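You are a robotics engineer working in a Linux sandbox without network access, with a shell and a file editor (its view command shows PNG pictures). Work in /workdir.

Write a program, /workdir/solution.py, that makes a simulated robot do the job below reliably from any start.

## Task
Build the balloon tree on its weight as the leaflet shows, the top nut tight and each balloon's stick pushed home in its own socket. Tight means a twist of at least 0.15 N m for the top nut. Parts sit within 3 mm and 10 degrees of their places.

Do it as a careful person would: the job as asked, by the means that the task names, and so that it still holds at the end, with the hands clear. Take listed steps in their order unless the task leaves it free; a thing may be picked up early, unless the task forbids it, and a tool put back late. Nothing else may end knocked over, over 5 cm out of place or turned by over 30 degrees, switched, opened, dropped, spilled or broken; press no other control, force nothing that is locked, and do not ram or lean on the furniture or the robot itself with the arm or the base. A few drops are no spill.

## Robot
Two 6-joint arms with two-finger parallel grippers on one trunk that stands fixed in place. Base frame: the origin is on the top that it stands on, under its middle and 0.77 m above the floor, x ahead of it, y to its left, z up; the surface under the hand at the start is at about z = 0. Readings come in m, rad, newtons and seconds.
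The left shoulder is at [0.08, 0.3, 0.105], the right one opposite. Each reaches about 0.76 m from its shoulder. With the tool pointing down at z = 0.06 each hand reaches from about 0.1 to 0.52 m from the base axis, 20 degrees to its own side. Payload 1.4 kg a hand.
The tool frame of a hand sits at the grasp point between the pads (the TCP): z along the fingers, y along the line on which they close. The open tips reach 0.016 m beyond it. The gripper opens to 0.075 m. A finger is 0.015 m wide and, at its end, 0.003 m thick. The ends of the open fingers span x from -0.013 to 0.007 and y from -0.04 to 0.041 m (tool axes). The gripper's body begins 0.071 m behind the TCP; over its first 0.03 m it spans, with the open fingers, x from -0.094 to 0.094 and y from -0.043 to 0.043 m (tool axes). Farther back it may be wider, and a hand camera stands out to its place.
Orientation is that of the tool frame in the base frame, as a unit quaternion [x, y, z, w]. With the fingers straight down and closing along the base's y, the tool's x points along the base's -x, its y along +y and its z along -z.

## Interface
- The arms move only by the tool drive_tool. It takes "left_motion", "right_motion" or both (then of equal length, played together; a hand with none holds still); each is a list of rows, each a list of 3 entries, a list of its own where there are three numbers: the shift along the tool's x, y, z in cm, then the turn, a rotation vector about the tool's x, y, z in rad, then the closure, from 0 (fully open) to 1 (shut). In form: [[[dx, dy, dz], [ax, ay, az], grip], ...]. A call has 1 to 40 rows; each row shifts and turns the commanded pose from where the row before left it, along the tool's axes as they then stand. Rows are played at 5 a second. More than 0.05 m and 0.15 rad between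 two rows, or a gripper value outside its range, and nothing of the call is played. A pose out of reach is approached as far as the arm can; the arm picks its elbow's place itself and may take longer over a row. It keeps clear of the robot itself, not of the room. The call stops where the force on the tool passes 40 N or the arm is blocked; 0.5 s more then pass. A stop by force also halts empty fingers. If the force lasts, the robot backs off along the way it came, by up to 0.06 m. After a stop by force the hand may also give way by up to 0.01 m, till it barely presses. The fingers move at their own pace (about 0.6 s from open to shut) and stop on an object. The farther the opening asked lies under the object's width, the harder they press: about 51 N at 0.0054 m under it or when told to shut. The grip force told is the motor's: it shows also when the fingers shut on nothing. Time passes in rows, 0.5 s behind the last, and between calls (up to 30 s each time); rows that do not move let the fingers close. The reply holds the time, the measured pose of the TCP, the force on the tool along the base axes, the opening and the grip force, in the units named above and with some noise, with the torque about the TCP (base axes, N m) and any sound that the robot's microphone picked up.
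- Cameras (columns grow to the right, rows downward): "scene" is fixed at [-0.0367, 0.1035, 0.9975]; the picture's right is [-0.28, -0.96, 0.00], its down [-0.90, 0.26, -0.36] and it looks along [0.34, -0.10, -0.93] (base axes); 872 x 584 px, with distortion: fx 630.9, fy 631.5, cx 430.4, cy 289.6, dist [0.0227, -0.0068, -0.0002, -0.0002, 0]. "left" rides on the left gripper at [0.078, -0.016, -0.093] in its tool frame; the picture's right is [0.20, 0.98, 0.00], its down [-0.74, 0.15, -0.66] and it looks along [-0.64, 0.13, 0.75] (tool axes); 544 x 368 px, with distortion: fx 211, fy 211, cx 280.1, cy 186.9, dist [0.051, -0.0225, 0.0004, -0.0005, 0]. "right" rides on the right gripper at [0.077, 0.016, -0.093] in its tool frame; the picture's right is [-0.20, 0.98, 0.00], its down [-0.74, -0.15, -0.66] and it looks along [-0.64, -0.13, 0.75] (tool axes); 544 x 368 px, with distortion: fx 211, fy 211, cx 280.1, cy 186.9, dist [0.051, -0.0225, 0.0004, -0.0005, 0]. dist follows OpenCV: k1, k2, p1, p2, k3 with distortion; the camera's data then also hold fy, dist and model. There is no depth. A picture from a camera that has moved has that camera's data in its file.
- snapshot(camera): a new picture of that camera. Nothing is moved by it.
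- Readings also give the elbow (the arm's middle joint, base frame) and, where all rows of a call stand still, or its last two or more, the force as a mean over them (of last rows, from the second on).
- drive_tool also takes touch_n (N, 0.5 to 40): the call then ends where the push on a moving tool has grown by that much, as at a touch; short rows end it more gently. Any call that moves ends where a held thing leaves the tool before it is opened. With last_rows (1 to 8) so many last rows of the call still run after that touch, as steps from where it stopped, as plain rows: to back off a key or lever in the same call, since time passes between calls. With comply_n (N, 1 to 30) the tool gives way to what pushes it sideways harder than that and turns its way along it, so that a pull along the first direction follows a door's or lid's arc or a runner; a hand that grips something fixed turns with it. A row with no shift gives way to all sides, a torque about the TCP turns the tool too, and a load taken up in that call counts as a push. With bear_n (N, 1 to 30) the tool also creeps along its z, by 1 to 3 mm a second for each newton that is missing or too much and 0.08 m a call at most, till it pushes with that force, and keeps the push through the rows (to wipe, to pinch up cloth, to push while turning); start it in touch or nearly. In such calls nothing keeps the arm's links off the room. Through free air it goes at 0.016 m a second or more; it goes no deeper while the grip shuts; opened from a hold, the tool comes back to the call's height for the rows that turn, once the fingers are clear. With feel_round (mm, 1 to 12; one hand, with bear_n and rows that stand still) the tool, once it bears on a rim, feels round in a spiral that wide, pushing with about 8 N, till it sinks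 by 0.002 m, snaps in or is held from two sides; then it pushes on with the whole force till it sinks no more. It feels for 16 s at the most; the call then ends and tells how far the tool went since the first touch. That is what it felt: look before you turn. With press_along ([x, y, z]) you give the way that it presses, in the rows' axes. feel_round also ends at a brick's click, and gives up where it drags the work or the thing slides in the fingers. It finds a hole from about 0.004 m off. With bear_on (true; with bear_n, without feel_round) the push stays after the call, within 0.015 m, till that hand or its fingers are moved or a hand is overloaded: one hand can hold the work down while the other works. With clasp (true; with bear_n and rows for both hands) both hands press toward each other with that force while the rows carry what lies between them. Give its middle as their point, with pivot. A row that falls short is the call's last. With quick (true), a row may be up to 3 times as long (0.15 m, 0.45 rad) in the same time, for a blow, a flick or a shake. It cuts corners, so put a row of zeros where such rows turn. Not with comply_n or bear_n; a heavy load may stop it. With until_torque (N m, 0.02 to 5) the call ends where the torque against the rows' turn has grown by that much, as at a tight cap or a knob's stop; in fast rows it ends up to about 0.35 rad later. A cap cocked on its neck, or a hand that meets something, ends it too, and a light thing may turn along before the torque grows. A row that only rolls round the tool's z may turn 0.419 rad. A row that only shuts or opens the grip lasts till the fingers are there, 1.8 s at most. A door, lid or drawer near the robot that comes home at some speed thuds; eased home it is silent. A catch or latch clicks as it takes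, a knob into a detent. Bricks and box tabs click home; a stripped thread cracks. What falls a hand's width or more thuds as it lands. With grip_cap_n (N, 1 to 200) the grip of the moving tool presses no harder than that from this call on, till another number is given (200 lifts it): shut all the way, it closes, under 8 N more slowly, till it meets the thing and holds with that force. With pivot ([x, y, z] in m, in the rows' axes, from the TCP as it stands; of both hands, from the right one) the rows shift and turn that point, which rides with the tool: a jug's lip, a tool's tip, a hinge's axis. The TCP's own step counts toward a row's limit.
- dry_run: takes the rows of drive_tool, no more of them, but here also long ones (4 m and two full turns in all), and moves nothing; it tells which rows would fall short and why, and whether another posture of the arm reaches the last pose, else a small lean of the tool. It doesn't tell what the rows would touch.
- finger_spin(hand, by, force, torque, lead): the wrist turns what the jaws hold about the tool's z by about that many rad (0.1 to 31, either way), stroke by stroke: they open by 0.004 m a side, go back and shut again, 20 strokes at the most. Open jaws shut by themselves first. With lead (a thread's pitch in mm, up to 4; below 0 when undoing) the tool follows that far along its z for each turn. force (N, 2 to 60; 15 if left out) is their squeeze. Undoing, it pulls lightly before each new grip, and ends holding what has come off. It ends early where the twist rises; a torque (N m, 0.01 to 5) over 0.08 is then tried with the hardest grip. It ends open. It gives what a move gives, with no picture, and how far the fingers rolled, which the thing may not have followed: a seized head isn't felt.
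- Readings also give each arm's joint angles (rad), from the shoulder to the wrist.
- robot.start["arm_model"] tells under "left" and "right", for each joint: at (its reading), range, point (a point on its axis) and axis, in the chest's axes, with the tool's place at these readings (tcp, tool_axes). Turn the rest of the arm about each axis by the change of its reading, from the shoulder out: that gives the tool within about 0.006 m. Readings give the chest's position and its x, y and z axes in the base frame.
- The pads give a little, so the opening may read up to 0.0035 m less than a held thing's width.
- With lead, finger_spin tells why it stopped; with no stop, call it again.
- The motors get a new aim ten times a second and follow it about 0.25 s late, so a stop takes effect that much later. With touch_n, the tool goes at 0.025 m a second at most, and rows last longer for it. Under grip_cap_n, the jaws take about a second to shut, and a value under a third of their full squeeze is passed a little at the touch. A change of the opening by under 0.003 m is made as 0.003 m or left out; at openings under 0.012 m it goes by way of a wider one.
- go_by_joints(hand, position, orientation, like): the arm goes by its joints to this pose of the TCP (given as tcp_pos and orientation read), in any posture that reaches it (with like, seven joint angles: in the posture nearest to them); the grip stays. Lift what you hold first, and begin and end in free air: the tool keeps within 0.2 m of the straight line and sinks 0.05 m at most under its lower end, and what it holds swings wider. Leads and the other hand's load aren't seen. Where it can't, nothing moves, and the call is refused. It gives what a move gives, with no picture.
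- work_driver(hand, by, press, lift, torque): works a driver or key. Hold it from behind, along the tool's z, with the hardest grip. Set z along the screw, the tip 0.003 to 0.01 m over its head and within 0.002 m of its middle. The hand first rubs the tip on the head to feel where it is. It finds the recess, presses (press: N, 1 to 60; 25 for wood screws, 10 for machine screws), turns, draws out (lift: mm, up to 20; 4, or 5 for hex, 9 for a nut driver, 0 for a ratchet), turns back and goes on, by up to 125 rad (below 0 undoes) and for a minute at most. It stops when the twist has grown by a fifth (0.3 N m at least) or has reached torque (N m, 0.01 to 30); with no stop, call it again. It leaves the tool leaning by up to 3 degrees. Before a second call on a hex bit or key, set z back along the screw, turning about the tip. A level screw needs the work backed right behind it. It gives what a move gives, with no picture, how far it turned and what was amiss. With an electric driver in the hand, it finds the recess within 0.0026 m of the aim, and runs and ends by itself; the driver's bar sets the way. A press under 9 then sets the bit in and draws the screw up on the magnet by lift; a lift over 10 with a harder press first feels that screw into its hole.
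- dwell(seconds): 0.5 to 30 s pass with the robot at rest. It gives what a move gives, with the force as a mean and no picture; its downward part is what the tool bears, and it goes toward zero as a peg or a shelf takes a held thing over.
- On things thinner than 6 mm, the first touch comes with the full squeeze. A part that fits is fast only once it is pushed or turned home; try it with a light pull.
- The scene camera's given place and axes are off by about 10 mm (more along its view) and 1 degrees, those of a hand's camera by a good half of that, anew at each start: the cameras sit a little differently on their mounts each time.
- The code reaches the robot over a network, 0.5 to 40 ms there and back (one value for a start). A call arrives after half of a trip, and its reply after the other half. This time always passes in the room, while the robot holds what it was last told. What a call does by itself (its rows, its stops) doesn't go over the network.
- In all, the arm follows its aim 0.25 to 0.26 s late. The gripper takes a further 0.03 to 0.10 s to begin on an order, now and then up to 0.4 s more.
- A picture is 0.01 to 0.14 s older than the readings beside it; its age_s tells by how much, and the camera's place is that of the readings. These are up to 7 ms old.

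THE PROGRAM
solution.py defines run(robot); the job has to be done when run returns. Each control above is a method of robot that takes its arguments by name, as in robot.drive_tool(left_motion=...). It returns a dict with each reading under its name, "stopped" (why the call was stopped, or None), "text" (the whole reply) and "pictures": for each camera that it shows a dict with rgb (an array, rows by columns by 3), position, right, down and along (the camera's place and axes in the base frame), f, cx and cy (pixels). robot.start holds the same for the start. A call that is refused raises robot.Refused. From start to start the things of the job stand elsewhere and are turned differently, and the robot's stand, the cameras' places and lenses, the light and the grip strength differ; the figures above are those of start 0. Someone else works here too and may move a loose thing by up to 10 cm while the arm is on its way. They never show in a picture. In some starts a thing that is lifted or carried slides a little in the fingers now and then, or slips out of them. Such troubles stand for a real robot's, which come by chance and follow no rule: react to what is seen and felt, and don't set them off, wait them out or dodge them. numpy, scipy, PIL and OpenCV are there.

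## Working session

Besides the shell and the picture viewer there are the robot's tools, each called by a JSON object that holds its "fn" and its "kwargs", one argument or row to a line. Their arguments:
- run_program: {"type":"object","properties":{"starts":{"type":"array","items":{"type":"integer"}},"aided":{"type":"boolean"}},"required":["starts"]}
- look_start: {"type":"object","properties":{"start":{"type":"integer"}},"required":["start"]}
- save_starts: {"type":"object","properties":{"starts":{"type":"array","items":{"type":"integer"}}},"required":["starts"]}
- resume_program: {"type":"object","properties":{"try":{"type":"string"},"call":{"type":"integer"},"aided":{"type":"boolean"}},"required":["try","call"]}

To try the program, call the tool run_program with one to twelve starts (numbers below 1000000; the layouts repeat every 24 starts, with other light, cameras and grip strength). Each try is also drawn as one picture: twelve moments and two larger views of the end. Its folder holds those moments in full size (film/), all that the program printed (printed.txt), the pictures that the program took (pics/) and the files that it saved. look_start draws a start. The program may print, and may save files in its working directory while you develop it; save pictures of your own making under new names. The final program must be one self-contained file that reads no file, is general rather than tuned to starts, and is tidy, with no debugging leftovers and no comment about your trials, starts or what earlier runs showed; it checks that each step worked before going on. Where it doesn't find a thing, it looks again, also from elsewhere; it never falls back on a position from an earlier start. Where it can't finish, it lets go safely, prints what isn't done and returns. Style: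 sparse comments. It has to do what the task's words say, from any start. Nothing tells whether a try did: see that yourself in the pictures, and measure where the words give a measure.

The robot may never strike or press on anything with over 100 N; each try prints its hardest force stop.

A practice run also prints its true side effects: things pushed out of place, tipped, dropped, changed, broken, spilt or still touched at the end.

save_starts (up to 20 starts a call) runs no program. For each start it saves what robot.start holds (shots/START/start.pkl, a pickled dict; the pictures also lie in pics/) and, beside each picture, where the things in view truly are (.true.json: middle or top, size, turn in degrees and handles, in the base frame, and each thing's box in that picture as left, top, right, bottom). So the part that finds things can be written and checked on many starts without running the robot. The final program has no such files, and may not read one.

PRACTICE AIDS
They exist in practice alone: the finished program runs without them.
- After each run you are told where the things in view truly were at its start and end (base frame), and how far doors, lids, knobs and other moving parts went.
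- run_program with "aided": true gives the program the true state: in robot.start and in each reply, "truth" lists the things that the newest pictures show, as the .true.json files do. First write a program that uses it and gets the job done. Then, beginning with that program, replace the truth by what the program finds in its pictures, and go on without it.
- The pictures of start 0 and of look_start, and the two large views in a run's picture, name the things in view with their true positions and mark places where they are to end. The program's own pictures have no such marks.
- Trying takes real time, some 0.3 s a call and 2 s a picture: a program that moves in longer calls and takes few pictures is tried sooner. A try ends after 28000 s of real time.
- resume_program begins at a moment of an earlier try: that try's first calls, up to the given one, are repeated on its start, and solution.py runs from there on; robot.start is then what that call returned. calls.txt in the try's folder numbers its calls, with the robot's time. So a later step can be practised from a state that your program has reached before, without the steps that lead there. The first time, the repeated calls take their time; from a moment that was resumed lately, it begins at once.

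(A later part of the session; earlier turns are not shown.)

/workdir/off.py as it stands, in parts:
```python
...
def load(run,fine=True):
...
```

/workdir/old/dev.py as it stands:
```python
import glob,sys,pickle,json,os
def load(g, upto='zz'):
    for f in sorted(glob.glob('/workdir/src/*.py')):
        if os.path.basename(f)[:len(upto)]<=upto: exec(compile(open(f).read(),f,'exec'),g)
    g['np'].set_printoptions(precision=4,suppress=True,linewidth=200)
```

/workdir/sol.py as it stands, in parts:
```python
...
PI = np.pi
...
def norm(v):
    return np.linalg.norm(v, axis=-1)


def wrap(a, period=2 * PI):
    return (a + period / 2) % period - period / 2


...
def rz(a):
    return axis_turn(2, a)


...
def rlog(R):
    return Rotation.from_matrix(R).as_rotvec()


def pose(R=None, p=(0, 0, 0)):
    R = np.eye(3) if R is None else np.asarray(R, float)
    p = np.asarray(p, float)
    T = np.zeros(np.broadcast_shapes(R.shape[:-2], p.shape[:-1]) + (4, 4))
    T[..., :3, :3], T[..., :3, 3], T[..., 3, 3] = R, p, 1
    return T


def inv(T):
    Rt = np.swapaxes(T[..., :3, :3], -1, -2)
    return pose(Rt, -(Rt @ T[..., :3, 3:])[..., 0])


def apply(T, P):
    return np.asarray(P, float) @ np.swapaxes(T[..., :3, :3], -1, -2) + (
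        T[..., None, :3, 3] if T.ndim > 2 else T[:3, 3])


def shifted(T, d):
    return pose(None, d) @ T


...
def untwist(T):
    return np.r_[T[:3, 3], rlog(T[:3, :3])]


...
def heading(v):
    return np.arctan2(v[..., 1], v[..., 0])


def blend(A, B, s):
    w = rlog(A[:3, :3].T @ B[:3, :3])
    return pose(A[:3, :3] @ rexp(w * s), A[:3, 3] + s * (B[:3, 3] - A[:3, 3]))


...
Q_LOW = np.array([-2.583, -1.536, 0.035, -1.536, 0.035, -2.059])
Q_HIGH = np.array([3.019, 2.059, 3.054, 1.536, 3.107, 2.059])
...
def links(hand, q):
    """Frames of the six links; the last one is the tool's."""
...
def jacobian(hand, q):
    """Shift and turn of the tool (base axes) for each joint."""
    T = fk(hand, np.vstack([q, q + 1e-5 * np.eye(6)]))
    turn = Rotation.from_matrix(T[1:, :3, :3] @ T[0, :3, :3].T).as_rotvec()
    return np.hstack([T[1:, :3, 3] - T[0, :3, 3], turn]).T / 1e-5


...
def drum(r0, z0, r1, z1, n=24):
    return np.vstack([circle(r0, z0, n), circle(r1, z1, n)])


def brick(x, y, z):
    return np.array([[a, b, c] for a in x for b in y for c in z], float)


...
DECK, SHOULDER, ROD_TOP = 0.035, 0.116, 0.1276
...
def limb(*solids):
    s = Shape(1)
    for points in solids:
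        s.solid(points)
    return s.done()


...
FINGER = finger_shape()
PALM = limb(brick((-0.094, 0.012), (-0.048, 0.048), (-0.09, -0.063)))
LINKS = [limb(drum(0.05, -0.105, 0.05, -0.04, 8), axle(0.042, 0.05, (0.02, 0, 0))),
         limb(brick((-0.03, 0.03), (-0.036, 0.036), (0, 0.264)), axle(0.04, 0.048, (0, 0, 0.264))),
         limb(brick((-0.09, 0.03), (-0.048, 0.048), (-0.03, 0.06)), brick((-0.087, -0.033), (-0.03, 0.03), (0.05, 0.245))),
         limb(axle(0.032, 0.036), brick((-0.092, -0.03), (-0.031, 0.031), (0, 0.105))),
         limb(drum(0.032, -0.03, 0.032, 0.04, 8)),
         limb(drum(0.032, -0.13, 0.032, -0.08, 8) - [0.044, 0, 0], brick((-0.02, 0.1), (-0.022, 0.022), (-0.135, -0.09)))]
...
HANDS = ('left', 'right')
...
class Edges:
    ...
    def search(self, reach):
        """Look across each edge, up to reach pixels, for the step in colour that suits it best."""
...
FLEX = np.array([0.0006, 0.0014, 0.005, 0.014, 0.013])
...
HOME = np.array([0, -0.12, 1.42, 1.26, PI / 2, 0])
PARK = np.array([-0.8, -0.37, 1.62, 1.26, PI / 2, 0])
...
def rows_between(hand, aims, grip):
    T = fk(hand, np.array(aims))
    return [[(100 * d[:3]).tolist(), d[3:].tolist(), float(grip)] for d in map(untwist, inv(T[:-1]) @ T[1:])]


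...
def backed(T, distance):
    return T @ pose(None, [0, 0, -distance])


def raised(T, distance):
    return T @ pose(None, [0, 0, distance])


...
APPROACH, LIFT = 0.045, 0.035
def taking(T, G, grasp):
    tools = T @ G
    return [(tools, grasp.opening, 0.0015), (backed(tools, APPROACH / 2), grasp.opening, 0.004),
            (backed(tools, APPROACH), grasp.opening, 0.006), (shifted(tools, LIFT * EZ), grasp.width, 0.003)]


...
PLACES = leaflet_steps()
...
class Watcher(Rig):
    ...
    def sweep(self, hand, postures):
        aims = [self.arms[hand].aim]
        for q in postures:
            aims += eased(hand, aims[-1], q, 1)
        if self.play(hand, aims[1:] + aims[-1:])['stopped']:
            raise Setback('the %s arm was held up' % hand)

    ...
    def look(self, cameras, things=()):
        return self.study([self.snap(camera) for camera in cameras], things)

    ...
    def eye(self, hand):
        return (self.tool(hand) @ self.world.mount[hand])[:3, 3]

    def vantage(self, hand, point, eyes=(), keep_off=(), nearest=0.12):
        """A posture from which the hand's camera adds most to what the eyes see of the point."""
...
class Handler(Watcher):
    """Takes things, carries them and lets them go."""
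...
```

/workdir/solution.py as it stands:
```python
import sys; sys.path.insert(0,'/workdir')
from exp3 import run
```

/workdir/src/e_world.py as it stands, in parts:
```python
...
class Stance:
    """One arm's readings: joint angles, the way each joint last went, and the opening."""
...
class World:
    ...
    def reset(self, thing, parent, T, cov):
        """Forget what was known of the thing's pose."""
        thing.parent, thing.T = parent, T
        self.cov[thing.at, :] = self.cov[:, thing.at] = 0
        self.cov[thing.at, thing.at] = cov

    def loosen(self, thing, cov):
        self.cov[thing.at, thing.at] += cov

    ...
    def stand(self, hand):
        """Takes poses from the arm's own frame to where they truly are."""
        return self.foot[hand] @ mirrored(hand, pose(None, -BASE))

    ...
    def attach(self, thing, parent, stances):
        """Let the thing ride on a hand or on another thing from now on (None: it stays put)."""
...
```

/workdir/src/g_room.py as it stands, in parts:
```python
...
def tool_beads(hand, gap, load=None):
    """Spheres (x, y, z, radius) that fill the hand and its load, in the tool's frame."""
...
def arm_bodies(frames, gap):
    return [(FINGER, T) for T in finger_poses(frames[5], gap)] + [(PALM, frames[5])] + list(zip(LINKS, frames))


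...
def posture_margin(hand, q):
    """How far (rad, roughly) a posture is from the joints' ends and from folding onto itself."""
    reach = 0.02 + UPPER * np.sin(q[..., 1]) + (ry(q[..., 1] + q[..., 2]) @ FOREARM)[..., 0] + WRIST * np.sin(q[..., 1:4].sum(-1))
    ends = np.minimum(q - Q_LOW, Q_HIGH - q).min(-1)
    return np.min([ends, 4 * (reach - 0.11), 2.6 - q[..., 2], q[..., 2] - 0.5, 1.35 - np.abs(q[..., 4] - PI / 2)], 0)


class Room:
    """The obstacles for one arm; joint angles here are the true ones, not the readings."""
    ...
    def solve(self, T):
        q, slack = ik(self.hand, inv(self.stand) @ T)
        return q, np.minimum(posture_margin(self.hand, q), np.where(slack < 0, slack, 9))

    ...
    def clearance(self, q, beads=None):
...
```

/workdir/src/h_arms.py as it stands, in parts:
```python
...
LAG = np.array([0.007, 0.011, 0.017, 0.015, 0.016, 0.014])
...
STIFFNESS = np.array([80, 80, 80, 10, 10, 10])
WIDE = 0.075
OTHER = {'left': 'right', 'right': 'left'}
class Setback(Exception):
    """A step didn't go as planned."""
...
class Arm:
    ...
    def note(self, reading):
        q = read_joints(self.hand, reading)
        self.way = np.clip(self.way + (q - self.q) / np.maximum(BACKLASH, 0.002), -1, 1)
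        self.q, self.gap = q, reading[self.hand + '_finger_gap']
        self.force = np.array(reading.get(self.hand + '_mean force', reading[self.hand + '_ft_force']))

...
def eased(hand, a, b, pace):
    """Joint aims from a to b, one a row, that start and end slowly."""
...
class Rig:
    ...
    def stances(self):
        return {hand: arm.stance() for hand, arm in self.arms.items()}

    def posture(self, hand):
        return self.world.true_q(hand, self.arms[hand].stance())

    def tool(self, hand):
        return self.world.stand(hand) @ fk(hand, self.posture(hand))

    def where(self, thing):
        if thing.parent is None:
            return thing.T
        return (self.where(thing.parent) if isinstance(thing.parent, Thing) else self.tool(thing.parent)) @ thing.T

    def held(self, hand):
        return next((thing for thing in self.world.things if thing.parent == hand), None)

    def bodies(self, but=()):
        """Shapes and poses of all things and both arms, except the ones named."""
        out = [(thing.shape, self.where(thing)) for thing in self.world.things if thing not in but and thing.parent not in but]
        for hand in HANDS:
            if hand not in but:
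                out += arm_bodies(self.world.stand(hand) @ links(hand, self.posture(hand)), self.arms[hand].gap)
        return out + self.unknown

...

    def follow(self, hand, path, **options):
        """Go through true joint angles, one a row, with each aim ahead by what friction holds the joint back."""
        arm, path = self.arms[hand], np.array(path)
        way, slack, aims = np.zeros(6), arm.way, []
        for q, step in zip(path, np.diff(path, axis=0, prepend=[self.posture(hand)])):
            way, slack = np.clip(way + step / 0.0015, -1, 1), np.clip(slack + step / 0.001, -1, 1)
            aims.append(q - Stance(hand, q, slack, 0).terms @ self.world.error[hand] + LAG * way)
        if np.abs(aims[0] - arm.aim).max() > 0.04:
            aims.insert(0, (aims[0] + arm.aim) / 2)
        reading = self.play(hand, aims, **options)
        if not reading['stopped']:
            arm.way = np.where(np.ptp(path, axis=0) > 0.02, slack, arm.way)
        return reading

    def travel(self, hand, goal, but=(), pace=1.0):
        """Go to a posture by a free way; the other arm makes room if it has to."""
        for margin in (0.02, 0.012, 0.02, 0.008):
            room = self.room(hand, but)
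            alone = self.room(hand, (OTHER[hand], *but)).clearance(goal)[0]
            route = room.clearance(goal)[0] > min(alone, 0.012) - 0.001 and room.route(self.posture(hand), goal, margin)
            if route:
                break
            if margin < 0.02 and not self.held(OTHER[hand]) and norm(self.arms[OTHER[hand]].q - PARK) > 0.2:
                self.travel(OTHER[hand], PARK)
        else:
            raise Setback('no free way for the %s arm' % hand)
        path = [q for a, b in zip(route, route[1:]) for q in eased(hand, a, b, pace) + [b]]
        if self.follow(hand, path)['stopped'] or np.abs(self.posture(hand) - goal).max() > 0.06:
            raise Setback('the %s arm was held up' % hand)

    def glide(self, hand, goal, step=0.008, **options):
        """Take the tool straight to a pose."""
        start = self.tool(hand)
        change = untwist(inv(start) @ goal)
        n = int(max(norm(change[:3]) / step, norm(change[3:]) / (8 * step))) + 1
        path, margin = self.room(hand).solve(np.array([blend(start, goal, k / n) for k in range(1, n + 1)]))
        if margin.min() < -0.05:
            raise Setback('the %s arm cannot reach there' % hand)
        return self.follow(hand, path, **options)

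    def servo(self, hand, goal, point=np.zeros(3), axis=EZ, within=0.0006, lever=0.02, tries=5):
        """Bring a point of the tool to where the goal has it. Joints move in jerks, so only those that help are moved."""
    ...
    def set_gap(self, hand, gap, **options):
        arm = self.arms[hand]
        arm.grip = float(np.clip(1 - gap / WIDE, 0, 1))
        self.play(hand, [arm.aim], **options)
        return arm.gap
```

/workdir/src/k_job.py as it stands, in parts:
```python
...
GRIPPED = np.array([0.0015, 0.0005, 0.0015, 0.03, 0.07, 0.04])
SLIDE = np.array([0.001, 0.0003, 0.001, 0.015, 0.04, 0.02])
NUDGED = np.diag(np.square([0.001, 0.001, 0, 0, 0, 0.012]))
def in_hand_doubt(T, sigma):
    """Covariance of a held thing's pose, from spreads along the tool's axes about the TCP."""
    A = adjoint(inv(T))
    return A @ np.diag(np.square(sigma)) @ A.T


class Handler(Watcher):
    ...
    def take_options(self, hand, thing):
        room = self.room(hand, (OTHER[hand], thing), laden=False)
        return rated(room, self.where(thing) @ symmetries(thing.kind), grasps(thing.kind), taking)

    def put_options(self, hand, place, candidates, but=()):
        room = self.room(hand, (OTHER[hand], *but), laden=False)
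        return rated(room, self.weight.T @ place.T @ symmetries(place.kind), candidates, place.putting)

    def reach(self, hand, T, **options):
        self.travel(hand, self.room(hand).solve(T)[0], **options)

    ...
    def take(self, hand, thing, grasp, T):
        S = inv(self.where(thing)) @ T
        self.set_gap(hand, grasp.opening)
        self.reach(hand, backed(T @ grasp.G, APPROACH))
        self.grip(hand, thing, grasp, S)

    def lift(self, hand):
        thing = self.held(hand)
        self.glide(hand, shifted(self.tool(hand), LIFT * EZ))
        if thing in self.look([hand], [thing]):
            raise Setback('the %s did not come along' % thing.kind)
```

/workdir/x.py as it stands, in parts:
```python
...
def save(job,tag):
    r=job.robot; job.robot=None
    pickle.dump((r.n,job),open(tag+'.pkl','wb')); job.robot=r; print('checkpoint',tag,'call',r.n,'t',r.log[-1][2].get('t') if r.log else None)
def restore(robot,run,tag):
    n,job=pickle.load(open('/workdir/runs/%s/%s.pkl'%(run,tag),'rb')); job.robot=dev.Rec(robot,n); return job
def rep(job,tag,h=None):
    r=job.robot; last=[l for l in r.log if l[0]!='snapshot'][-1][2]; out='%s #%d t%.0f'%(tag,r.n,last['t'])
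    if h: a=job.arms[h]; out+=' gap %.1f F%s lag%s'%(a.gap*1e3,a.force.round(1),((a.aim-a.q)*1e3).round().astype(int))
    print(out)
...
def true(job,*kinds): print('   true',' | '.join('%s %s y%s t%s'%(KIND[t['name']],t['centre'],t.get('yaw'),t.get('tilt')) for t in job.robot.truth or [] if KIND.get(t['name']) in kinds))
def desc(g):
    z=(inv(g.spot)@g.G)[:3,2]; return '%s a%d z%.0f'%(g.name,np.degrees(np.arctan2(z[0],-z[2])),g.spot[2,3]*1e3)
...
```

```bash
cd /workdir && python - <<'E'
s=open('src/h_arms.py').read()
s=s.replace('''    def follow(self, hand, path, **options):
        """Go through true joint angles, one a row, with each aim ahead by what friction holds the joint back."""''','''    def follow(self, hand, path, force=np.zeros(3), **options):
        """Go through true joint angles, one a row; each aim is ahead by what friction and the tool's force take."""''')
s=s.replace('''            aims.append(q - Stance(hand, q, slack, 0).terms @ self.world.error[hand] + LAG * way)''','''            effort = force @ jacobian(hand, q)[:3] * (1 / STIFFNESS + np.r_[0, FLEX])
            aims.append(q - Stance(hand, q, slack, 0).terms @ self.world.error[hand] + LAG * way + effort)''')
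open('src/h_arms.py','w').write(s)
E
cat >> src/k_job.py <<'E'

    def release(self, hand, gap, parent=None):
        thing = self.held(hand)
        self.world.attach(thing, parent, self.stances())
        self.set_gap(hand, gap)

    def retreat(self, hand, distance=APPROACH):
        room, T = self.room(hand), self.tool(hand)
        ends = [backed(T, distance * share) for share in (1, 0.66, 0.4)]
        self.glide(hand, next((end for end in ends if room.solve(end)[1] > 0.02), ends[-1]))

    def shift_weight(self, goal):
        """Carry the weight by its rod as far toward the goal as one grasp allows."""
        start, plans = self.weight.T, []
        turn, move = wrap(heading(goal[:3, 0]) - heading(start[:3, 0])), goal[:3, 3] - start[:3, 3]
        n = int(norm(move) / 0.012) + 1
        for hand in HANDS:
            room = self.room(hand, (OTHER[hand], self.weight))
            for angles in (np.linspace(0, a, int(abs(a) / 0.09) + 1) for a in (turn, turn - 2 * PI * np.sign(turn))):
                poses = np.concatenate([shifted(start, np.linspace(0, move, n + 1)), shifted(start, move) @ pose(rz(angles))])
                left = np.r_[np.linspace(norm(move) * 20, 0, n + 1) + abs(angles[-1]), np.abs(angles[::-1])]
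                for grasp, (ease, _) in self.take_options(hand, self.weight).items():
                    q, margin = room.solve(poses @ grasp.G)
                    ok = (margin > 0.1) & (np.abs(np.diff(q, axis=0, prepend=q[:1])).max(1) < 0.25)
                    k = np.argmin(np.r_[ok, False])
                    k = np.argmin(np.r_[room.clearance(q[:k], tool_beads(hand, grasp.opening)) > 0.008, False])
                    if k:
                        plans.append((left[k - 1] - 0.3 * ease, hand, grasp, poses[:k]))
        _, hand, grasp, poses = min(plans, key=lambda plan: plan[0])
        self.take(hand, self.weight, grasp, start)
        self.world.reset(self.weight, hand, inv(self.tool(hand)) @ self.weight_pose, in_hand_doubt(self.weight.T, GRIPPED))
E
cat > exp3.py <<'E'
from x import *
def run(robot):
    job=restore(robot,'012_start21','survey'); w=job.weight; h='right'
    o=job.take_options(h,w); print(sorted([(round(e,2),desc(g)) for g,(e,_) in o.items()])[-12:])
    goal=pose(rz(-PI/2),[.235,.02,0]); room=job.room(h,('left',w))
    path=np.array([blend(w.T,goal,s) for s in np.linspace(0,1,14)])
    g=max(o,key=lambda g:o[g][0]+min(room.solve(path@g.G)[1].min(),.3)*3); print(desc(g),room.solve(path@g.G)[1].min())
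    job.take(h,w,g,w.T); rep(job,'gripped',h); true(job,'weight')
    F0=job.robot.dwell(seconds=.5)[h+'_mean force']
    G=inv(w.T); up=np.array([0,0,4.])
    job.glide(h,shifted(job.tool(h),[0,0,.012]),step=.004,force=up); rep(job,'lifted',h); print(job.where(w)[:3,3])
    job.look([h,'scene']); true(job,'weight'); print(job.where(w)[:3,3],np.degrees(rlog(job.where(w)[:3,:3])))
    job.follow(h,room.solve(shifted(path,[0,0,.012])@inv(w.T))[0],force=up); rep(job,'carried',h)
    job.look([h,'scene']); true(job,'weight'); print(job.where(w)[:3,3],np.degrees(rlog(job.where(w)[:3,:3])))
    job.glide(h,goal@inv(w.T),step=.004); rep(job,'down',h)
    job.release(h,g.opening); T=w.T; job.world.reset(w,None,pose(rz(heading(T[:3,0])),T[:3,3]*[1,1,0]),9*NUDGED)
    job.retreat(h); job.look([h,'scene']); true(job,'weight'); print(w.T[:3,3],np.degrees(heading(w.T[:3,0])))
    save(job,'weight')
    place=PLACES[0]; best=None
    for t in job.world.things:
        if t.kind==place.kind:
            for h in HANDS:
                a=job.take_options(h,t); b=job.put_options(h,place,list(a),(t,))
                for g in b:
                    if best is None or a[g][0]+b[g][0]>best[0]: best=(a[g][0]+b[g][0],h,t,g,a[g][1],b[g][1])
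    e,h,t,g,Ta,Tb=best; print(e,h,desc(g)); o=OTHER[h]
    job.take(h,t,g,Ta); rep(job,'gripped',h); job.lift(h); print(untwist(t.T@inv(Ta)@job.world.things[0].T*0+t.T@g.G)); true(job,'sleeve')
    job.reach(h,raised(Tb,place.depth+.012)@inv(t.T)); rep(job,'above',h)
    mouth=apply(w.T,[0,0,ROD_TOP+.004])
    job.travel(o,job.vantage(o,mouth,[job.eye(h)])); rep(job,'observer',o)
    job.world.loosen(t,in_hand_doubt(t.T,SLIDE)); job.world.loosen(w,NUDGED)
    S=inv(w.T@place.T)@Tb
    for up in (.012,.004,.004):
        job.look([h,o],[t]); goal=raised(w.T@place.T@S,place.depth+up)
        print('miss',(untwist(inv(goal)@job.where(t))*[1e3,1e3,1e3,57,57,57]).round(2)); true(job,'sleeve','weight')
        job.glide(h,goal@inv(t.T),step=.004); print('servo',job.servo(h,goal@inv(t.T),apply(t.T,[0,0,0]))); rep(job,'servo',h)
    job.S=S; job.h=h; save(job,'above')
E
python -c "import x"
```

```text
(no output)
```

{"fn": "resume_program", "kwargs": {
  "try": "012_start21",
  "call": 45,
  "aided": true
}}

```text
start 21: the program crashed; ended at 122 s after 31 calls; force stops 0; side effects: wj sleeve0 is still touched; picture: runs/013_start21/film.png
truly, at the start (base frame, m): balloon weight middle [0.306, 0.058, 0.064], turned -51.0 degrees; pegged bow middle [0.23, -0.213, 0.025], turned -90.0 degrees; spacer sleeve middle [0.282, -0.089, 0.03], turned -60.0 degrees; four-socket hub middle [0.38, -0.131, 0.032], turned -90.0 degrees; spacer sleeve middle [0.45, -0.157, 0.012], turned -151.0 degrees; two-socket hub middle [0.356, -0.242, 0.03], turned 74.0 degrees; pink heart balloon middle [0.272, 0.355, 0.073], turned -85.0 degrees; pink heart balloon middle [0.342, 0.216, 0.073], turned -74.0 degrees; teal round balloon middle [0.196, 0.32, 0.076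], turned -89.0 degrees; teal round balloon middle [0.413, 0.248, 0.076], turned -89.0 degrees; purple heart balloon middle [0.197, 0.214, 0.073], turned -89.0 degrees; purple heart balloon middle [0.341, 0.32, 0.073], turned -67.0 degrees; gold star balloon middle [0.414, 0.358, 0.07], turned -89.0 degrees; top nut middle [0.257, -0.301, 0.013], turned -63.0 degrees; balloon block middle [0.307, 0.285, 0.011], turned -89.0 degrees; hub board middle [0.305, -0.168, 0.009], turned -90.0 degrees
truly, at the end (base frame, m): balloon weight middle [0.231, 0.021, 0.064], turned -88.0 degrees; pegged bow middle [0.231, -0.214, 0.025], turned -90.0 degrees; spacer sleeve middle [0.282, -0.089, 0.06], turned -59.0 degrees; four-socket hub middle [0.381, -0.132, 0.032], turned -90.0 degrees; spacer sleeve middle [0.45, -0.157, 0.012], turned -151.0 degrees; two-socket hub middle [0.357, -0.243, 0.03], turned 74.0 degrees; pink heart balloon middle [0.272, 0.355, 0.073], turned -85.0 degrees; pink heart balloon middle [0.342, 0.216, 0.073], turned -74.0 degrees; teal round balloon middle [0.196, 0.32, 0.076], turned -89.0 degrees; teal round balloon middle [0.413, 0.248, 0.076], turned -89.0 degrees; purple heart balloon middle [0.197, 0.214, 0.073], turned -89.0 degrees; purple heart balloon middle [0.341, 0.32, 0.073], turned -67.0 degrees; gold star balloon middle [0.414, 0.358, 0.07], turned -89.0 degrees; top nut middle [0.257, -0.301, 0.013], turned -63.0 degrees; hub board middle [0.306, -0.169, 0.009], turned -90.0 degrees; balloon block middle [0.307, 0.285, 0.011], turned -89.0 degrees
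6), 'rod a24 z85'), (np.float64(0.66), 'rod a36 z100'), (np.float64(0.66), 'rod a36 z70'), (np.float64(0.66), 'rod a36 z85'), (np.float64(0.66), 'rod a48 z100'), (np.float64(0.66), 'rod a48 z70'), (np.float64(0.66), 'rod a48 z85')]
rod a48 z70 0.4948101731994141
   look #48 r: weight 358/0.60
   look #50 r: weight 357/0.56
gripped #53 t95 gap 9.7 F[-4.3 -4.5  0.5] lag[ -4  16 -11 -20  -9 -10]
   true weight [0.305, 0.059, 0.064] y-51.0 t0
lifted #55 t98 gap 9.7 F[ -0.2  -2.2 -11.9] lag[ -3 -48 -50 -34   3  -4]
[0.2998 0.052  0.0025]
   look #57 r+s: weight 426/0.60
   true weight [0.304, 0.056, 0.064] y-51.0 t0
[0.2993 0.0529 0.0016] [ -0.0676  -0.1892 -51.2732]
carried #58 t101 gap 9.7 F[  0.2  -7.6 -11.8] lag[  3  -9 -58  27  97  35]
   look #60 r+s: weight 335/0.35
   true weight [0.232, 0.022, 0.065] y-87.0 t1
[0.2247 0.0207 0.0018] [ -1.9077   1.4974 -88.2078]
down #61 t103 gap 9.7 F[-1.9  0.4  5.3] lag[-15  20  21 -44  56  11]
   look #65 r+s: weight 441/0.63
   true weight [0.231, 0.021, 0.064] y-88.0 t0
[0.2261 0.0183 0.    ] -88.41967844268983
checkpoint weight call 65 t None
0.8237261444255845 left body a-24 z4
   look #68 l: sleeve 46/0.56 weight 323/0.57
   look #70 l: sleeve 44/0.54 weight 306/0.58
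gripped #73 t118 gap 20.5 F[-0.9  2.5  3.4] lag[  3  23   8 -12  19   6]
   look #75 l: sleeve 54/0.32 weight 299/0.60
[-0.0015 -0.0007 -0.0016  1.0418  0.0028 -2.3967]
   true sleeve [0.282, -0.089, 0.059] y-59.0 t1 | sleeve [0.45, -0.157, 0.012] y-151.0 t0
  #76 drive_tool: None | right hand out of reach, approached as far as the arm can: row 3 (row 3: the arm would meet the other arm; short by 0.037 m and 0.07 rad)
Traceback (most recent call last):
  File "/workdir/exp3.py", line 28, in run
    job.reach(h,raised(Tb,place.depth+.012)@inv(t.T)); rep(job,'above',h)
    ~~~~~~~~~^^^^^^^^^^^^^^^^^^^^^^^^^^^^^^^^^^^^^^^^
  File "/workdir/sol.py", line 1766, in reach
    self.travel(hand, self.room(hand).solve(T)[0], **options)
    ~~~~~~~~~~~^^^^^^^^^^^^^^^^^^^^^^^^^^^^^^^^^^^^^^^^^^^^^^
  File "/workdir/sol.py", line 1454, in travel
    self.travel(OTHER[hand], PARK)
    ~~~~~~~~~~~^^^^^^^^^^^^^^^^^^^
  File "/workdir/sol.py", line 1459, in travel
    raise Setback('the %s arm was held up' % hand)
sol.Setback: the right arm was held up
```

```bash
cd /workdir && ls runs/013_start21 runs/013_start21/film; tail -8 runs/013_start21/calls.txt | cut -c1-400
```

```text
runs/013_start21:
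calls.txt
film
film.png
look_048r.jpg
look_050r.jpg
look_057r.jpg
look_060r.jpg
look_065r.jpg
look_068l.jpg
look_070l.jpg
look_075l.jpg
pics
printed.txt
solution.py
weight.pkl

runs/013_start21/film:
00_0s.png
01_15s.png
02_29s.png
03_36s.png
04_49s.png
05_64s.png
06_75s.png
07_90s.png
08_98s.png
09_101s.png
10_114s.png
11_122s.png
69 115.0 s drive_tool
70 115.1 s snapshot
71 116.5 s drive_tool
72 117.3 s drive_tool
73 118.2 s drive_tool
74 120.1 s drive_tool
75 120.1 s snapshot
76 121.6 s drive_tool
```

View /workdir/runs/013_start21/film.png

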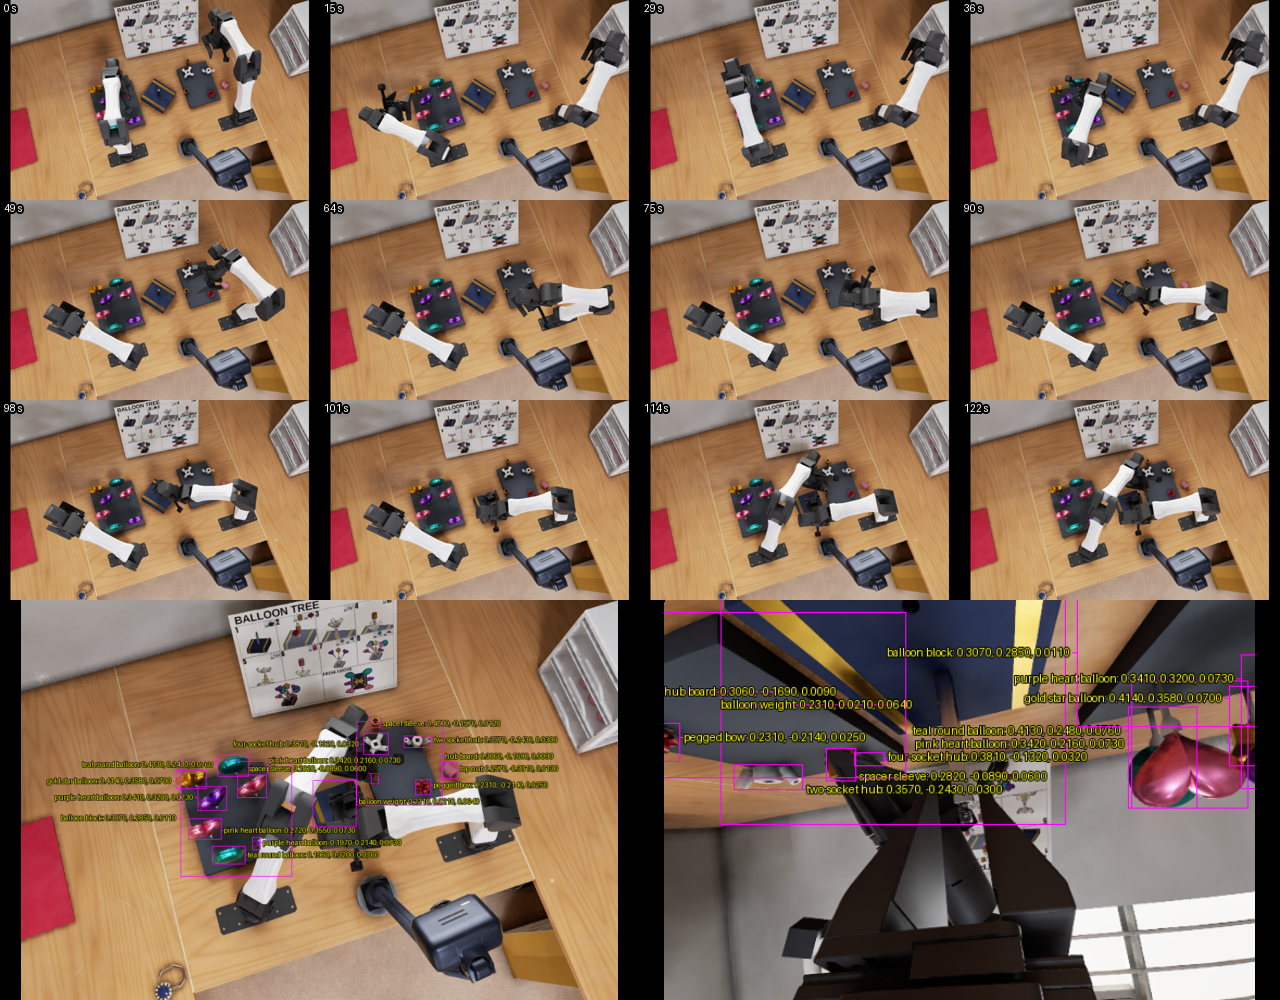

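```bash
cd /workdir && cat > exp4.py <<'E'
from x import *
def run(robot):
    job=Handler(robot); rng=np.random.default_rng(int(os.getcwd().split('start')[-1])); out=[]
    for h in HANDS: job.sweep(h,[HOME,PARK])
    job.sweep('right',[HOME+[0,-.3,0,0,0,0]])
    for trial in range(6):
        while True:
            q=rng.uniform(Q_LOW,Q_HIGH); F=links('left',q); T=F[5]
            if posture_margin('left',q)>.25 and norm((T[:3,3]-[.32,0.02,.3])/[1,1.2,.6])<.1 and T[2,2]<.1 and F[3][2,3]>.26: break
        job.sweep('left',[HOME+[0,-.3,0,0,0,0],q]); ql=job.arms['left'].q; W=links('left',ql)
        for k in range(45):
            while True:
                g=rng.uniform(Q_LOW,Q_HIGH); F=links('right',g)
                tgt=[W[5],W[5],W[4],W[3]][k%4][:3,3]
                if posture_margin('right',g)>.2 and min(norm(F[i][:3,3]-tgt) for i in ((5,),(5,),(4,5),(3,4,5))[k%4])<.07: break
            s=np.r_[np.linspace(0,.4,7),np.linspace(.4,1,35)[1:]]
            aims=job.arms['right'].aim+s[:,None]*(g-job.arms['right'].aim)
            try: r=robot.dry_run(right_motion=rows_between('right',aims,0))
            except robot.Refused as e: print('refused',e); continue
            if trial==0 and k<8: print(r['text'][:420])
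            out.append((ql,aims[1:],r['text']))
        job.sweep('left',[HOME+[0,-.3,0,0,0,0]])
    pickle.dump(out,open('data.pkl','wb'))
E
sed -i 's/exp3/exp4/' solution.py
```

```text
(no output)
```

{"fn": "run_program", "kwargs": {
  "starts": [21,16],
  "aided": true
}}

```text
start 21: the program ran to its end; ended at 126 s after 285 calls; force stops 0; side effects: none; picture: runs/014_start21/film.png
truly, at the start (base frame, m): balloon weight middle [0.306, 0.058, 0.064], turned -51.0 degrees; pegged bow middle [0.23, -0.213, 0.025], turned -90.0 degrees; spacer sleeve middle [0.282, -0.089, 0.03], turned -60.0 degrees; four-socket hub middle [0.38, -0.131, 0.032], turned -90.0 degrees; spacer sleeve middle [0.45, -0.157, 0.012], turned -151.0 degrees; two-socket hub middle [0.356, -0.242, 0.03], turned 74.0 degrees; pink heart balloon middle [0.272, 0.355, 0.073], turned -85.0 degrees; pink heart balloon middle [0.342, 0.216, 0.073], turned -74.0 degrees; teal round balloon middle [0.196, 0.32, 0.076], turned -89.0 degrees; teal round balloon middle [0.413, 0.248, 0.076], turned -89.0 degrees; purple heart balloon middle [0.197, 0.214, 0.073], turned -89.0 degrees; purple heart balloon middle [0.341, 0.32, 0.073], turned -67.0 degrees; gold star balloon middle [0.414, 0.358, 0.07], turned -89.0 degrees; top nut middle [0.257, -0.301, 0.013], turned -63.0 degrees; balloon block middle [0.307, 0.285, 0.011], turned -89.0 degrees; hub board middle [0.305, -0.168, 0.009], turned -90.0 degrees
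truly, at the end (base frame, m): balloon weight middle [0.306, 0.058, 0.064], turned -51.0 degrees; pegged bow middle [0.23, -0.213, 0.025], turned -90.0 degrees; spacer sleeve middle [0.282, -0.089, 0.03], turned -60.0 degrees; four-socket hub middle [0.38, -0.131, 0.032], turned -90.0 degrees; spacer sleeve middle [0.45, -0.157, 0.012], turned -151.0 degrees; two-socket hub middle [0.356, -0.242, 0.03], turned 74.0 degrees; pink heart balloon middle [0.272, 0.355, 0.073], turned -85.0 degrees; pink heart balloon middle [0.342, 0.216, 0.073], turned -74.0 degrees; teal round balloon middle [0.196, 0.32, 0.076], turned -89.0 degrees; teal round balloon middle [0.413, 0.248, 0.076], turned -89.0 degrees; purple heart balloon middle [0.197, 0.214, 0.073], turned -89.0 degrees; purple heart balloon middle [0.341, 0.32, 0.073], turned -67.0 degrees; top nut middle [0.257, -0.301, 0.013], turned -63.0 degrees; balloon block middle [0.307, 0.285, 0.011], turned -89.0 degrees; hub board middle [0.305, -0.168, 0.009], turned -90.0 degrees; hair roller middle [0.3, -0.704, 0.133], turned -180.0 degrees
right hand would fall short: row 16, 17, 18, 19, 20, 21, 22, 23, 24, 25, 26, 27, 28, 29, 30, 31, 32, 33, 34, 35, 36, 37, 38, 39, 40 (row 16: the arm would meet the other arm; short by 0.004 m and 0.017 rad; no clear posture reaches the last pose from here)
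right hand would fall short: row 26, 27, 28, 29, 30, 31, 32, 33, 34, 35, 36, 37, 38, 39, 40 (row 26: the arm would meet the other arm; short by 0.007 m and 0.035 rad; no clear posture reaches the last pose from here)
right hand would fall short: row 20, 21, 22, 23, 24, 25, 26, 27, 28, 29, 30, 31, 32, 33, 34, 35, 36, 37, 38, 39, 40 (row 20: the arm would meet the other arm; short by 0.004 m and 0.017 rad; no clear posture reaches the last pose from here)
right hand would fall short: row 6, 7, 8, 9, 10, 11, 12, 13, 14, 15, 16, 17, 18, 19, 20, 21, 22, 23, 24, 25, 26, 27, 28, 29, 30, 31, 32, 33, 34, 35, 36, 37, 38, 39, 40 (row 6: the arm would meet the other arm; short by 0.019 m and 0.122 rad; no clear posture reaches the last pose from here)
right hand would fall short: row 38, 39, 40 (row 38: the arm would meet the other arm; short by 0.006 m and 0.035 rad; no clear posture reaches the last pose from here; it does with the tool turned by [-0.07, 0.017, 0.262] rad about the base axes)
right hand would fall short: row 28, 29, 30, 31, 32, 33, 34, 35, 36, 37, 38, 39, 40 (row 28: the arm would meet the other arm; short by 0.003 m and 0.017 rad; no clear posture reaches the last pose from here; it does with the tool turned by [0.227, 0.244, 0.401] rad about the base axes)
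right hand would fall short: row 10, 11, 12, 13, 14, 15, 16, 17, 18, 19, 20, 21, 22, 23, 24, 25, 26, 27, 28, 29, 30, 31, 32, 33, 34, 35, 36, 37, 38, 39, 40 (row 10: the arm would meet the other arm; short by 0.006 m and 0.017 rad; no clear posture reaches the last pose from here)
right hand would fall short: row 14, 15, 16, 17, 18, 19, 20, 21, 22, 23, 24, 25, 26, 27, 28, 29, 30, 31, 32, 33, 34, 35, 36, 37, 38, 39, 40 (row 14: the arm would meet the other arm; short by 0.009 m and 0.035 rad; no clear posture reaches the last pose from here)

start 16: the program ran to its end; ended at 126 s after 285 calls; force stops 0; side effects: none; picture: runs/014_start16/film.png
truly, at the start (base frame, m): balloon weight middle [0.32, -0.019, 0.064], turned -179.0 degrees; pegged bow middle [0.229, -0.301, 0.025], turned -88.0 degrees; spacer sleeve middle [0.275, -0.352, 0.012], turned 127.0 degrees; four-socket hub middle [0.375, -0.213, 0.032], turned -88.0 degrees; spacer sleeve middle [0.433, -0.323, 0.012], turned 11.0 degrees; two-socket hub middle [0.289, -0.216, 0.031], turned -88.0 degrees; pink heart balloon middle [0.271, 0.275, 0.073], turned -79.0 degrees; pink heart balloon middle [0.361, 0.146, 0.073], turned -79.0 degrees; teal round balloon middle [0.43, 0.193, 0.076], turned -76.0 degrees; purple heart balloon middle [0.131, 0.097, 0.011], turned -63.0 degrees; purple heart balloon middle [0.347, 0.254, 0.073], turned -83.0 degrees; gold star balloon middle [0.412, 0.298, 0.07], turned -60.0 degrees; top nut middle [0.22, -0.219, 0.035], turned -88.0 degrees; hub board middle [0.302, -0.253, 0.009], turned -88.0 degrees; balloon block middle [0.316, 0.21, 0.011], turned -80.0 degrees; balloon tree leaflet middle [0.614, -0.067, 0.133], turned -83.0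 degrees
truly, at the end (base frame, m): balloon weight middle [0.32, -0.019, 0.064], turned -179.0 degrees; pegged bow middle [0.229, -0.301, 0.025], turned -88.0 degrees; spacer sleeve middle [0.275, -0.352, 0.012], turned 127.0 degrees; four-socket hub middle [0.375, -0.213, 0.032], turned -88.0 degrees; spacer sleeve middle [0.433, -0.323, 0.012], turned 11.0 degrees; two-socket hub middle [0.289, -0.216, 0.031], turned -88.0 degrees; pink heart balloon middle [0.271, 0.275, 0.073], turned -79.0 degrees; pink heart balloon middle [0.361, 0.146, 0.073], turned -79.0 degrees; teal round balloon middle [0.205, 0.227, 0.076], turned -89.0 degrees; teal round balloon middle [0.43, 0.193, 0.076], turned -76.0 degrees; purple heart balloon middle [0.131, 0.097, 0.011], turned -63.0 degrees; purple heart balloon middle [0.347, 0.254, 0.073], turned -83.0 degrees; gold star balloon middle [0.412, 0.298, 0.07], turned -60.0 degrees; top nut middle [0.22, -0.219, 0.035], turned -88.0 degrees; hub board middle [0.302, -0.253, 0.009], turned -88.0 degrees; balloon block middle [0.316, 0.21, 0.011], turned -80.0 degrees
every row is in reach
every row is in reach
right hand would fall short: row 31, 32, 33, 34, 35, 36, 37, 38, 39, 40 (row 31: the arm would meet the other arm; short by 0.012 m and 0.017 rad; no clear posture reaches the last pose from here)
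right hand would fall short: row 30, 31, 32, 33, 34, 35, 36, 37, 38, 39, 40 (row 30: the arm would meet the other arm; short by 0.01 m and 0.035 rad; no clear posture reaches the last pose from here)
every row is in reach
every row is in reach
right hand would fall short: row 27, 28, 29, 30, 31, 32, 33, 34, 35, 36, 37, 38, 39, 40 (row 27: the arm would meet the other arm; short by 0.012 m and 0.052 rad; no clear posture reaches the last pose from here)
right hand would fall short: row 32, 33, 34, 35, 36, 37, 38, 39, 40 (row 32: the arm would meet the other arm; short by 0.007 m and 0.017 rad; no clear posture reaches the last pose from here)
```

```bash
cd /workdir && cat > t29.py <<'E'
from x import *
import re
D=sum([pickle.load(open('runs/014_start%d/data.pkl'%s,'rb')) for s in (21,16)],[])
OK=[];BAD=[];why={}
for ql,aims,text in D:
    m=re.search(r'\(row (\d+): ([^;]*);',text)
    k=int(m.group(1))-1 if m else 40; w=m.group(2) if m else 'ok'; why[w]=why.get(w,0)+1
    OK+=[(ql,q) for q in aims[max(0,k-6):k]]
    if 'other arm' in w and k>0: BAD.append((ql,aims[k],aims[k-1]))
print(why); pickle.dump((OK,BAD),open('armarm.pkl','wb'))
def seg(a,b,n=14): return a[:,None]+(b-a)[:,None]*np.linspace(0,1,n)[:,None]
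def parts(h,q):
    F=links(h,q); p=lambda k,v: apply(F[k],np.array([v],float))[:,0]
    return {'up':seg(p(1,[0,0,0]),p(2,[0,0,0])),'fore':seg(p(2,[0,0,0]),p(3,[0,0,0])),'wr':seg(p(3,[0,0,0]),p(4,[0,0,0])),'body':seg(p(4,[0,0,0]),p(5,[-.044,0,-.07])),'fing':seg(p(5,[0,0,-.07]),p(5,[0,0,0])),'cam':seg(p(5,[0,0,-.1]),p(5,[.078,0,-.093]))}
def dist(L,R):
    A,B=parts('left',L),parts('right',R)
    return {(a,b):norm(A[a][:,:,None]-B[b][:,None]).min((1,2)) for a in A for b in B}
o=dist(np.array([x[0] for x in OK]),np.array([x[1] for x in OK])); b=dist(np.array([x[0] for x in BAD]),np.array([x[1] for x in BAD]))
names=['up','fore','wr','body','fing','cam']
for a in names: print(a,[ '%3.0f/%3.0f'%(1e3*o[a,c].min(),1e3*np.percentile(o[a,c],1)) for c in names])
ex=np.min([b[k]-min(o[k].min(),o[k[::-1]].min()) for k in b],0); print(np.percentile(ex,[5,25,50,75,90,99])*1e3)
E
python t29.py
```

```text
{'the arm would meet the other arm': 326, 'ok': 214}
up ['457/494', '296/354', '247/306', '247/293', '257/302', '212/275']
fore ['269/315', '161/193', '112/172', '112/155', ' 73/122', ' 89/127']
wr ['204/270', '119/149', '100/121', ' 90/107', ' 39/ 72', ' 60/ 77']
body ['154/254', ' 76/118', ' 66/ 89', ' 17/ 38', '  2/ 14', '  2/ 20']
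fing ['171/256', ' 86/112', ' 67/ 87', ' 12/ 31', '  1/  5', '  1/ 11']
cam ['197/277', ' 86/130', ' 56/ 84', ' 11/ 56', ' 13/ 35', '  1/ 24']
[ 1.1266  9.2484 19.005  36.7727 50.438  83.9714]
```

```bash
cd /workdir && cat > t30.py <<'E'
from x import *
from scipy.spatial import cKDTree
OK,BAD=pickle.load(open('armarm.pkl','rb'))
def cloud(shape,step=.008):
    out=[]
    for planes,mid,r,c in shape.solids:
        g=np.stack(np.meshgrid(*[np.linspace(a,b,int((b-a)/step)+2) for a,b in zip(c.min(0),c.max(0))]),-1).reshape(-1,3); d=(g@planes[:,:3].T+planes[:,3]).max(1); out+=[g[(d<1e-4)&(d>-step)],c]
    return np.vstack(out)
fing=cloud(FINGER,.005)+[0,.0375,0]
C={'L2':(2,cloud(LINKS[2])),'L3':(3,cloud(LINKS[3])),'L4':(4,cloud(LINKS[4])),'mot':(5,cloud(limb(drum(0.032,-0.13,0.032,-0.08,8)-[0.044,0,0]))),'palm':(5,cloud(PALM)),'fing':(5,np.vstack([fing,fing*[1,-1,1]])),'cam':(5,cloud(limb(brick((-0.02,0.1),(-0.022,0.022),(-0.135,-0.09)))))}
TR={k:cKDTree(v[1]) for k,v in C.items()}; N=list(C)
def dist(ql,qr):
    L,R=links('left',ql),links('right',qr); out=np.full((7,7),.2)
    for i,a in enumerate(N):
        for j,b in enumerate(N):
            if min(i,j)<3: out[i,j]=min(.2,TR[a].query(apply(inv(L[C[a][0]])@R[C[b][0]],C[b][1]),distance_upper_bound=.12)[0].min())
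    return np.minimum(out,out.T)
o=np.array([dist(a,c) for a,b,c in BAD]+[dist(*x) for x in OK[::9]]); b=np.array([dist(a,b) for a,b,c in BAD])
for i in range(3): print(N[i],' '.join('%s %3.0f/%3.0f'%(N[j],1e3*o[:,i,j].min(),1e3*np.percentile(o[:,i,j],2)) for j in range(7)))
m=b.reshape(len(b),-1).min(1); print(np.percentile(m,[0,5,25,50,75,90,99,100])*1e3)
import collections
k=b.reshape(len(b),-1).argmin(1)
for u in np.unique(k): print(N[u//7],N[u%7],(k==u).sum(),np.percentile(m[k==u],[0,25,50,75,100])*1e3)
pickle.dump((o,b),open('armarm2.pkl','wb'))
E
time python t30.py
```

```text
L2 L2 110/200 L3  10/ 30 L4  53/ 76 mot  42/ 63 palm   8/ 34 fing   9/ 37 cam  36/ 61
L3 L2  10/ 30 L3   1/  3 L4   2/  4 mot   3/ 11 palm   1/  2 fing   0/  1 cam   1/  5
L4 L2  53/ 76 L3   2/  4 L4  14/ 38 mot   9/ 23 palm   1/  2 fing   0/  2 cam   1/  3
[ 0.159   0.6434  1.2123  1.8028  3.5753  7.4855 15.9489 23.19  ]
L2 palm 3 [ 1.4889  1.6123  1.7356 12.4628 23.19  ]
L3 L3 19 [ 0.159   1.3729  1.858   2.8844 20.7849]
L3 L4 13 [ 0.6727  1.385   1.6392  2.8271 10.2432]
L3 palm 56 [ 0.5674  1.4967  2.5935  6.6713 16.682 ]
L3 fing 91 [ 0.2002  1.0708  1.5154  2.4814 15.995 ]
L3 cam 13 [0.9147 1.1512 1.3601 2.2568 3.4543]
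L4 palm 52 [ 0.6197  1.695   2.1193  4.0809 15.6586]
L4 fing 60 [ 0.3728  0.9704  1.5766  3.8135 15.1554]
L4 cam 19 [0.6581 1.2673 1.8955 2.8435 4.8083]
real	0m5.938s
user	0m6.099s
sys	0m0.044s
```

```bash
cd /workdir && cat > t31.py <<'E'
from x import *
OK,BAD=pickle.load(open('armarm.pkl','rb')); o,b=pickle.load(open('armarm2.pkl','rb')); N=['L2','L3','L4','mot','palm','fing','cam']
res=[]
for (ql,qr,_),d in zip(BAD,b):
    c=[]
    for h,q,p in (('right',qr,ql),('left',ql,qr)):
        room=Room(h,np.eye(4),arm_bodies(links(OTHER[h],p),.075),.075); c.append(room.clearance(q)[0])
    res.append(c+[d.argmin(),d.min()])
res=np.array(res); m=res[:,:2].max(1); print(np.percentile(m,[0,25,50,75,90,97,100])*1e3)
for r in res[np.argsort(-m)[:14]]: print((r[:2]*1e3).round(),N[int(r[2])//7],N[int(r[2])%7],round(r[3]*1e3))
E
python t31.py
```

```text
[-37.7182 -22.8239 -15.6157  -7.2237  -0.5494   8.3687  15.133 ]
[ 6. 15.] L3 fing 16
[-1. 15.] L2 palm 23
[ 7. 13.] L3 palm 13
[ 8. 13.] L3 palm 15
[-15.  12.] L3 palm 17
[-3. 11.] L3 L3 21
[10. 10.] L3 palm 15
[ 2. 10.] L4 fing 15
[ 8. -1.] L3 fing 9
[7. 8.] L4 palm 16
[6. 8.] L4 fing 13
[-0.  7.] L3 fing 6
[-2.  6.] L3 fing 2
[-4.  5.] L3 fing 2
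```

```bash
cd /workdir
python - <<'E'
s=open('src/h_arms.py').read()
a=s.index('    def travel'); b=s.index('    def glide')
s=s[:a]+'''    def make_room(self, hand, tools):
        """Send the other arm away if it is near where this one is going."""
        other = OTHER[hand]
        room = Room(hand, self.world.stand(hand), [], WIDE)
        q = room.solve(np.array(tools))[0]
        alone = room.clearance(q)
        room.bodies += self.bodies((hand, None, *(thing for thing in self.world.things if thing.parent != other)))
        if (room.clearance(q) < np.minimum(alone, 0.045) - 1e-4).any():
            self.travel(other, PARK)

    def travel(self, hand, goal, but=(), pace=1.0):
        """Go to a posture by a free way; the other arm makes room if it has to."""
        for margin in (0.02, 0.02, 0.012, 0.02, 0.008):
            route = self.room(hand, but).route(self.posture(hand), goal, margin)
            if route:
                break
            if margin < 0.02 and not self.held(OTHER[hand]) and norm(self.arms[OTHER[hand]].q - PARK) > 0.2:
                self.travel(OTHER[hand], PARK)
        else:
            raise Setback('no free way for the %s arm' % hand)
        path = [q for a, b in zip(route, route[1:]) for q in eased(hand, a, b, pace) + [b]]
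        if self.follow(hand, path)['stopped'] or np.abs(self.posture(hand) - goal).max() > 0.06:
            raise Setback('the %s arm was held up' % hand)

'''+s[b:]
open('src/h_arms.py','w').write(s)
s=open('src/k_job.py').read()
s=s.replace('''        self.set_gap(hand, grasp.opening)
        self.reach(hand, backed(T @ grasp.G, APPROACH))''','''        self.make_room(hand, [tool for tool, _, _ in taking(T, grasp.G, grasp)])
        self.set_gap(hand, grasp.opening)
        self.reach(hand, backed(T @ grasp.G, APPROACH))''')
s=s[:s.index('    def shift_weight')]
open('src/k_job.py','w').write(s)
E
cat >> x.py <<'E'
def direct(job,place,hands=HANDS):
    best=None
    for t in job.world.things:
        if t.kind==place.kind and t.parent is None:
            for h in hands:
                a=job.take_options(h,t); b=job.put_options(h,place,list(a),(t,))
                for g in b:
                    if best is None or a[g][0]+b[g][0]>best[0]: best=(a[g][0]+b[g][0],h,t,g,a[g][1],b[g][1])
    print(place.name,best and (round(best[0],2),best[1],desc(best[3]))); return best[1:]
U=np.array([1e3,1e3,1e3,57.3,57.3,57.3])
def miss(job,place,t,tag=''): print('   rel',tag,(untwist(inv(job.weight.T@place.T@job.S)@job.where(t))*U).round(1))
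def above(job,place,h,t,Tb,observe=True):
    w=job.weight; o=OTHER[h]; job.S=S=inv(w.T@place.T)@Tb; job.h=h
    job.make_room(h,[raised(Tb,d)@inv(t.T) for d in (0,place.depth+.012)])
    job.reach(h,raised(Tb,place.depth+.012)@inv(t.T))
    mouth=apply(raised(Tb,place.depth),[0,0,t.shape.corners[:,2].min()])
    if observe:
        sweep=[b for d in (0,place.depth/2) for b in arm_bodies(job.world.stand(h)@links(h,job.room(h).solve(raised(Tb,d)@inv(t.T))[0]),.05)]
        job.travel(o,job.vantage(o,mouth,[job.eye(h)],sweep))
    job.world.loosen(t,in_hand_doubt(t.T,SLIDE)); job.world.loosen(w,NUDGED)
    for k,up in enumerate((.005,.003)):
        job.look([h,o],[t]); goal=raised(w.T@place.T@S,place.depth+up); miss(job,place,t)
        if k==0: job.glide(h,goal@inv(t.T),step=.004)
        n=job.robot.n; e=job.servo(h,goal@inv(t.T),apply(t.T,[0,0,t.shape.corners[:,2].min()]),Tb[:3,2]); print('   servo %.2f in %d'%(e*1e3,job.robot.n-n))
    job.look([h,o],[t]); miss(job,place,t)
E
cat > exp3.py <<'E'
from x import *
def run(robot):
    job=restore(robot,'013_start21','weight'); w=job.weight; place=PLACES[0]
    h,t,g,Ta,Tb=direct(job,place,['right'])
    job.take(h,t,g,Ta); rep(job,'gripped',h); job.lift(h)
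    above(job,place,h,t,Tb); save(job,'above')
    goal=lambda up: raised(w.T@place.T@job.S,up)@inv(t.T)
    for up in (.082,.075,.065,.04,.01,0):
        job.glide(h,goal(up),step=.003); rep(job,'down',h); miss(job,place,t,up)
    job.look(HANDS,[t]); miss(job,place,t); true(job,'sleeve','weight')
E
sed -i 's/exp4/exp3/' solution.py; python -c "import x"
```

```text
(no output)
```

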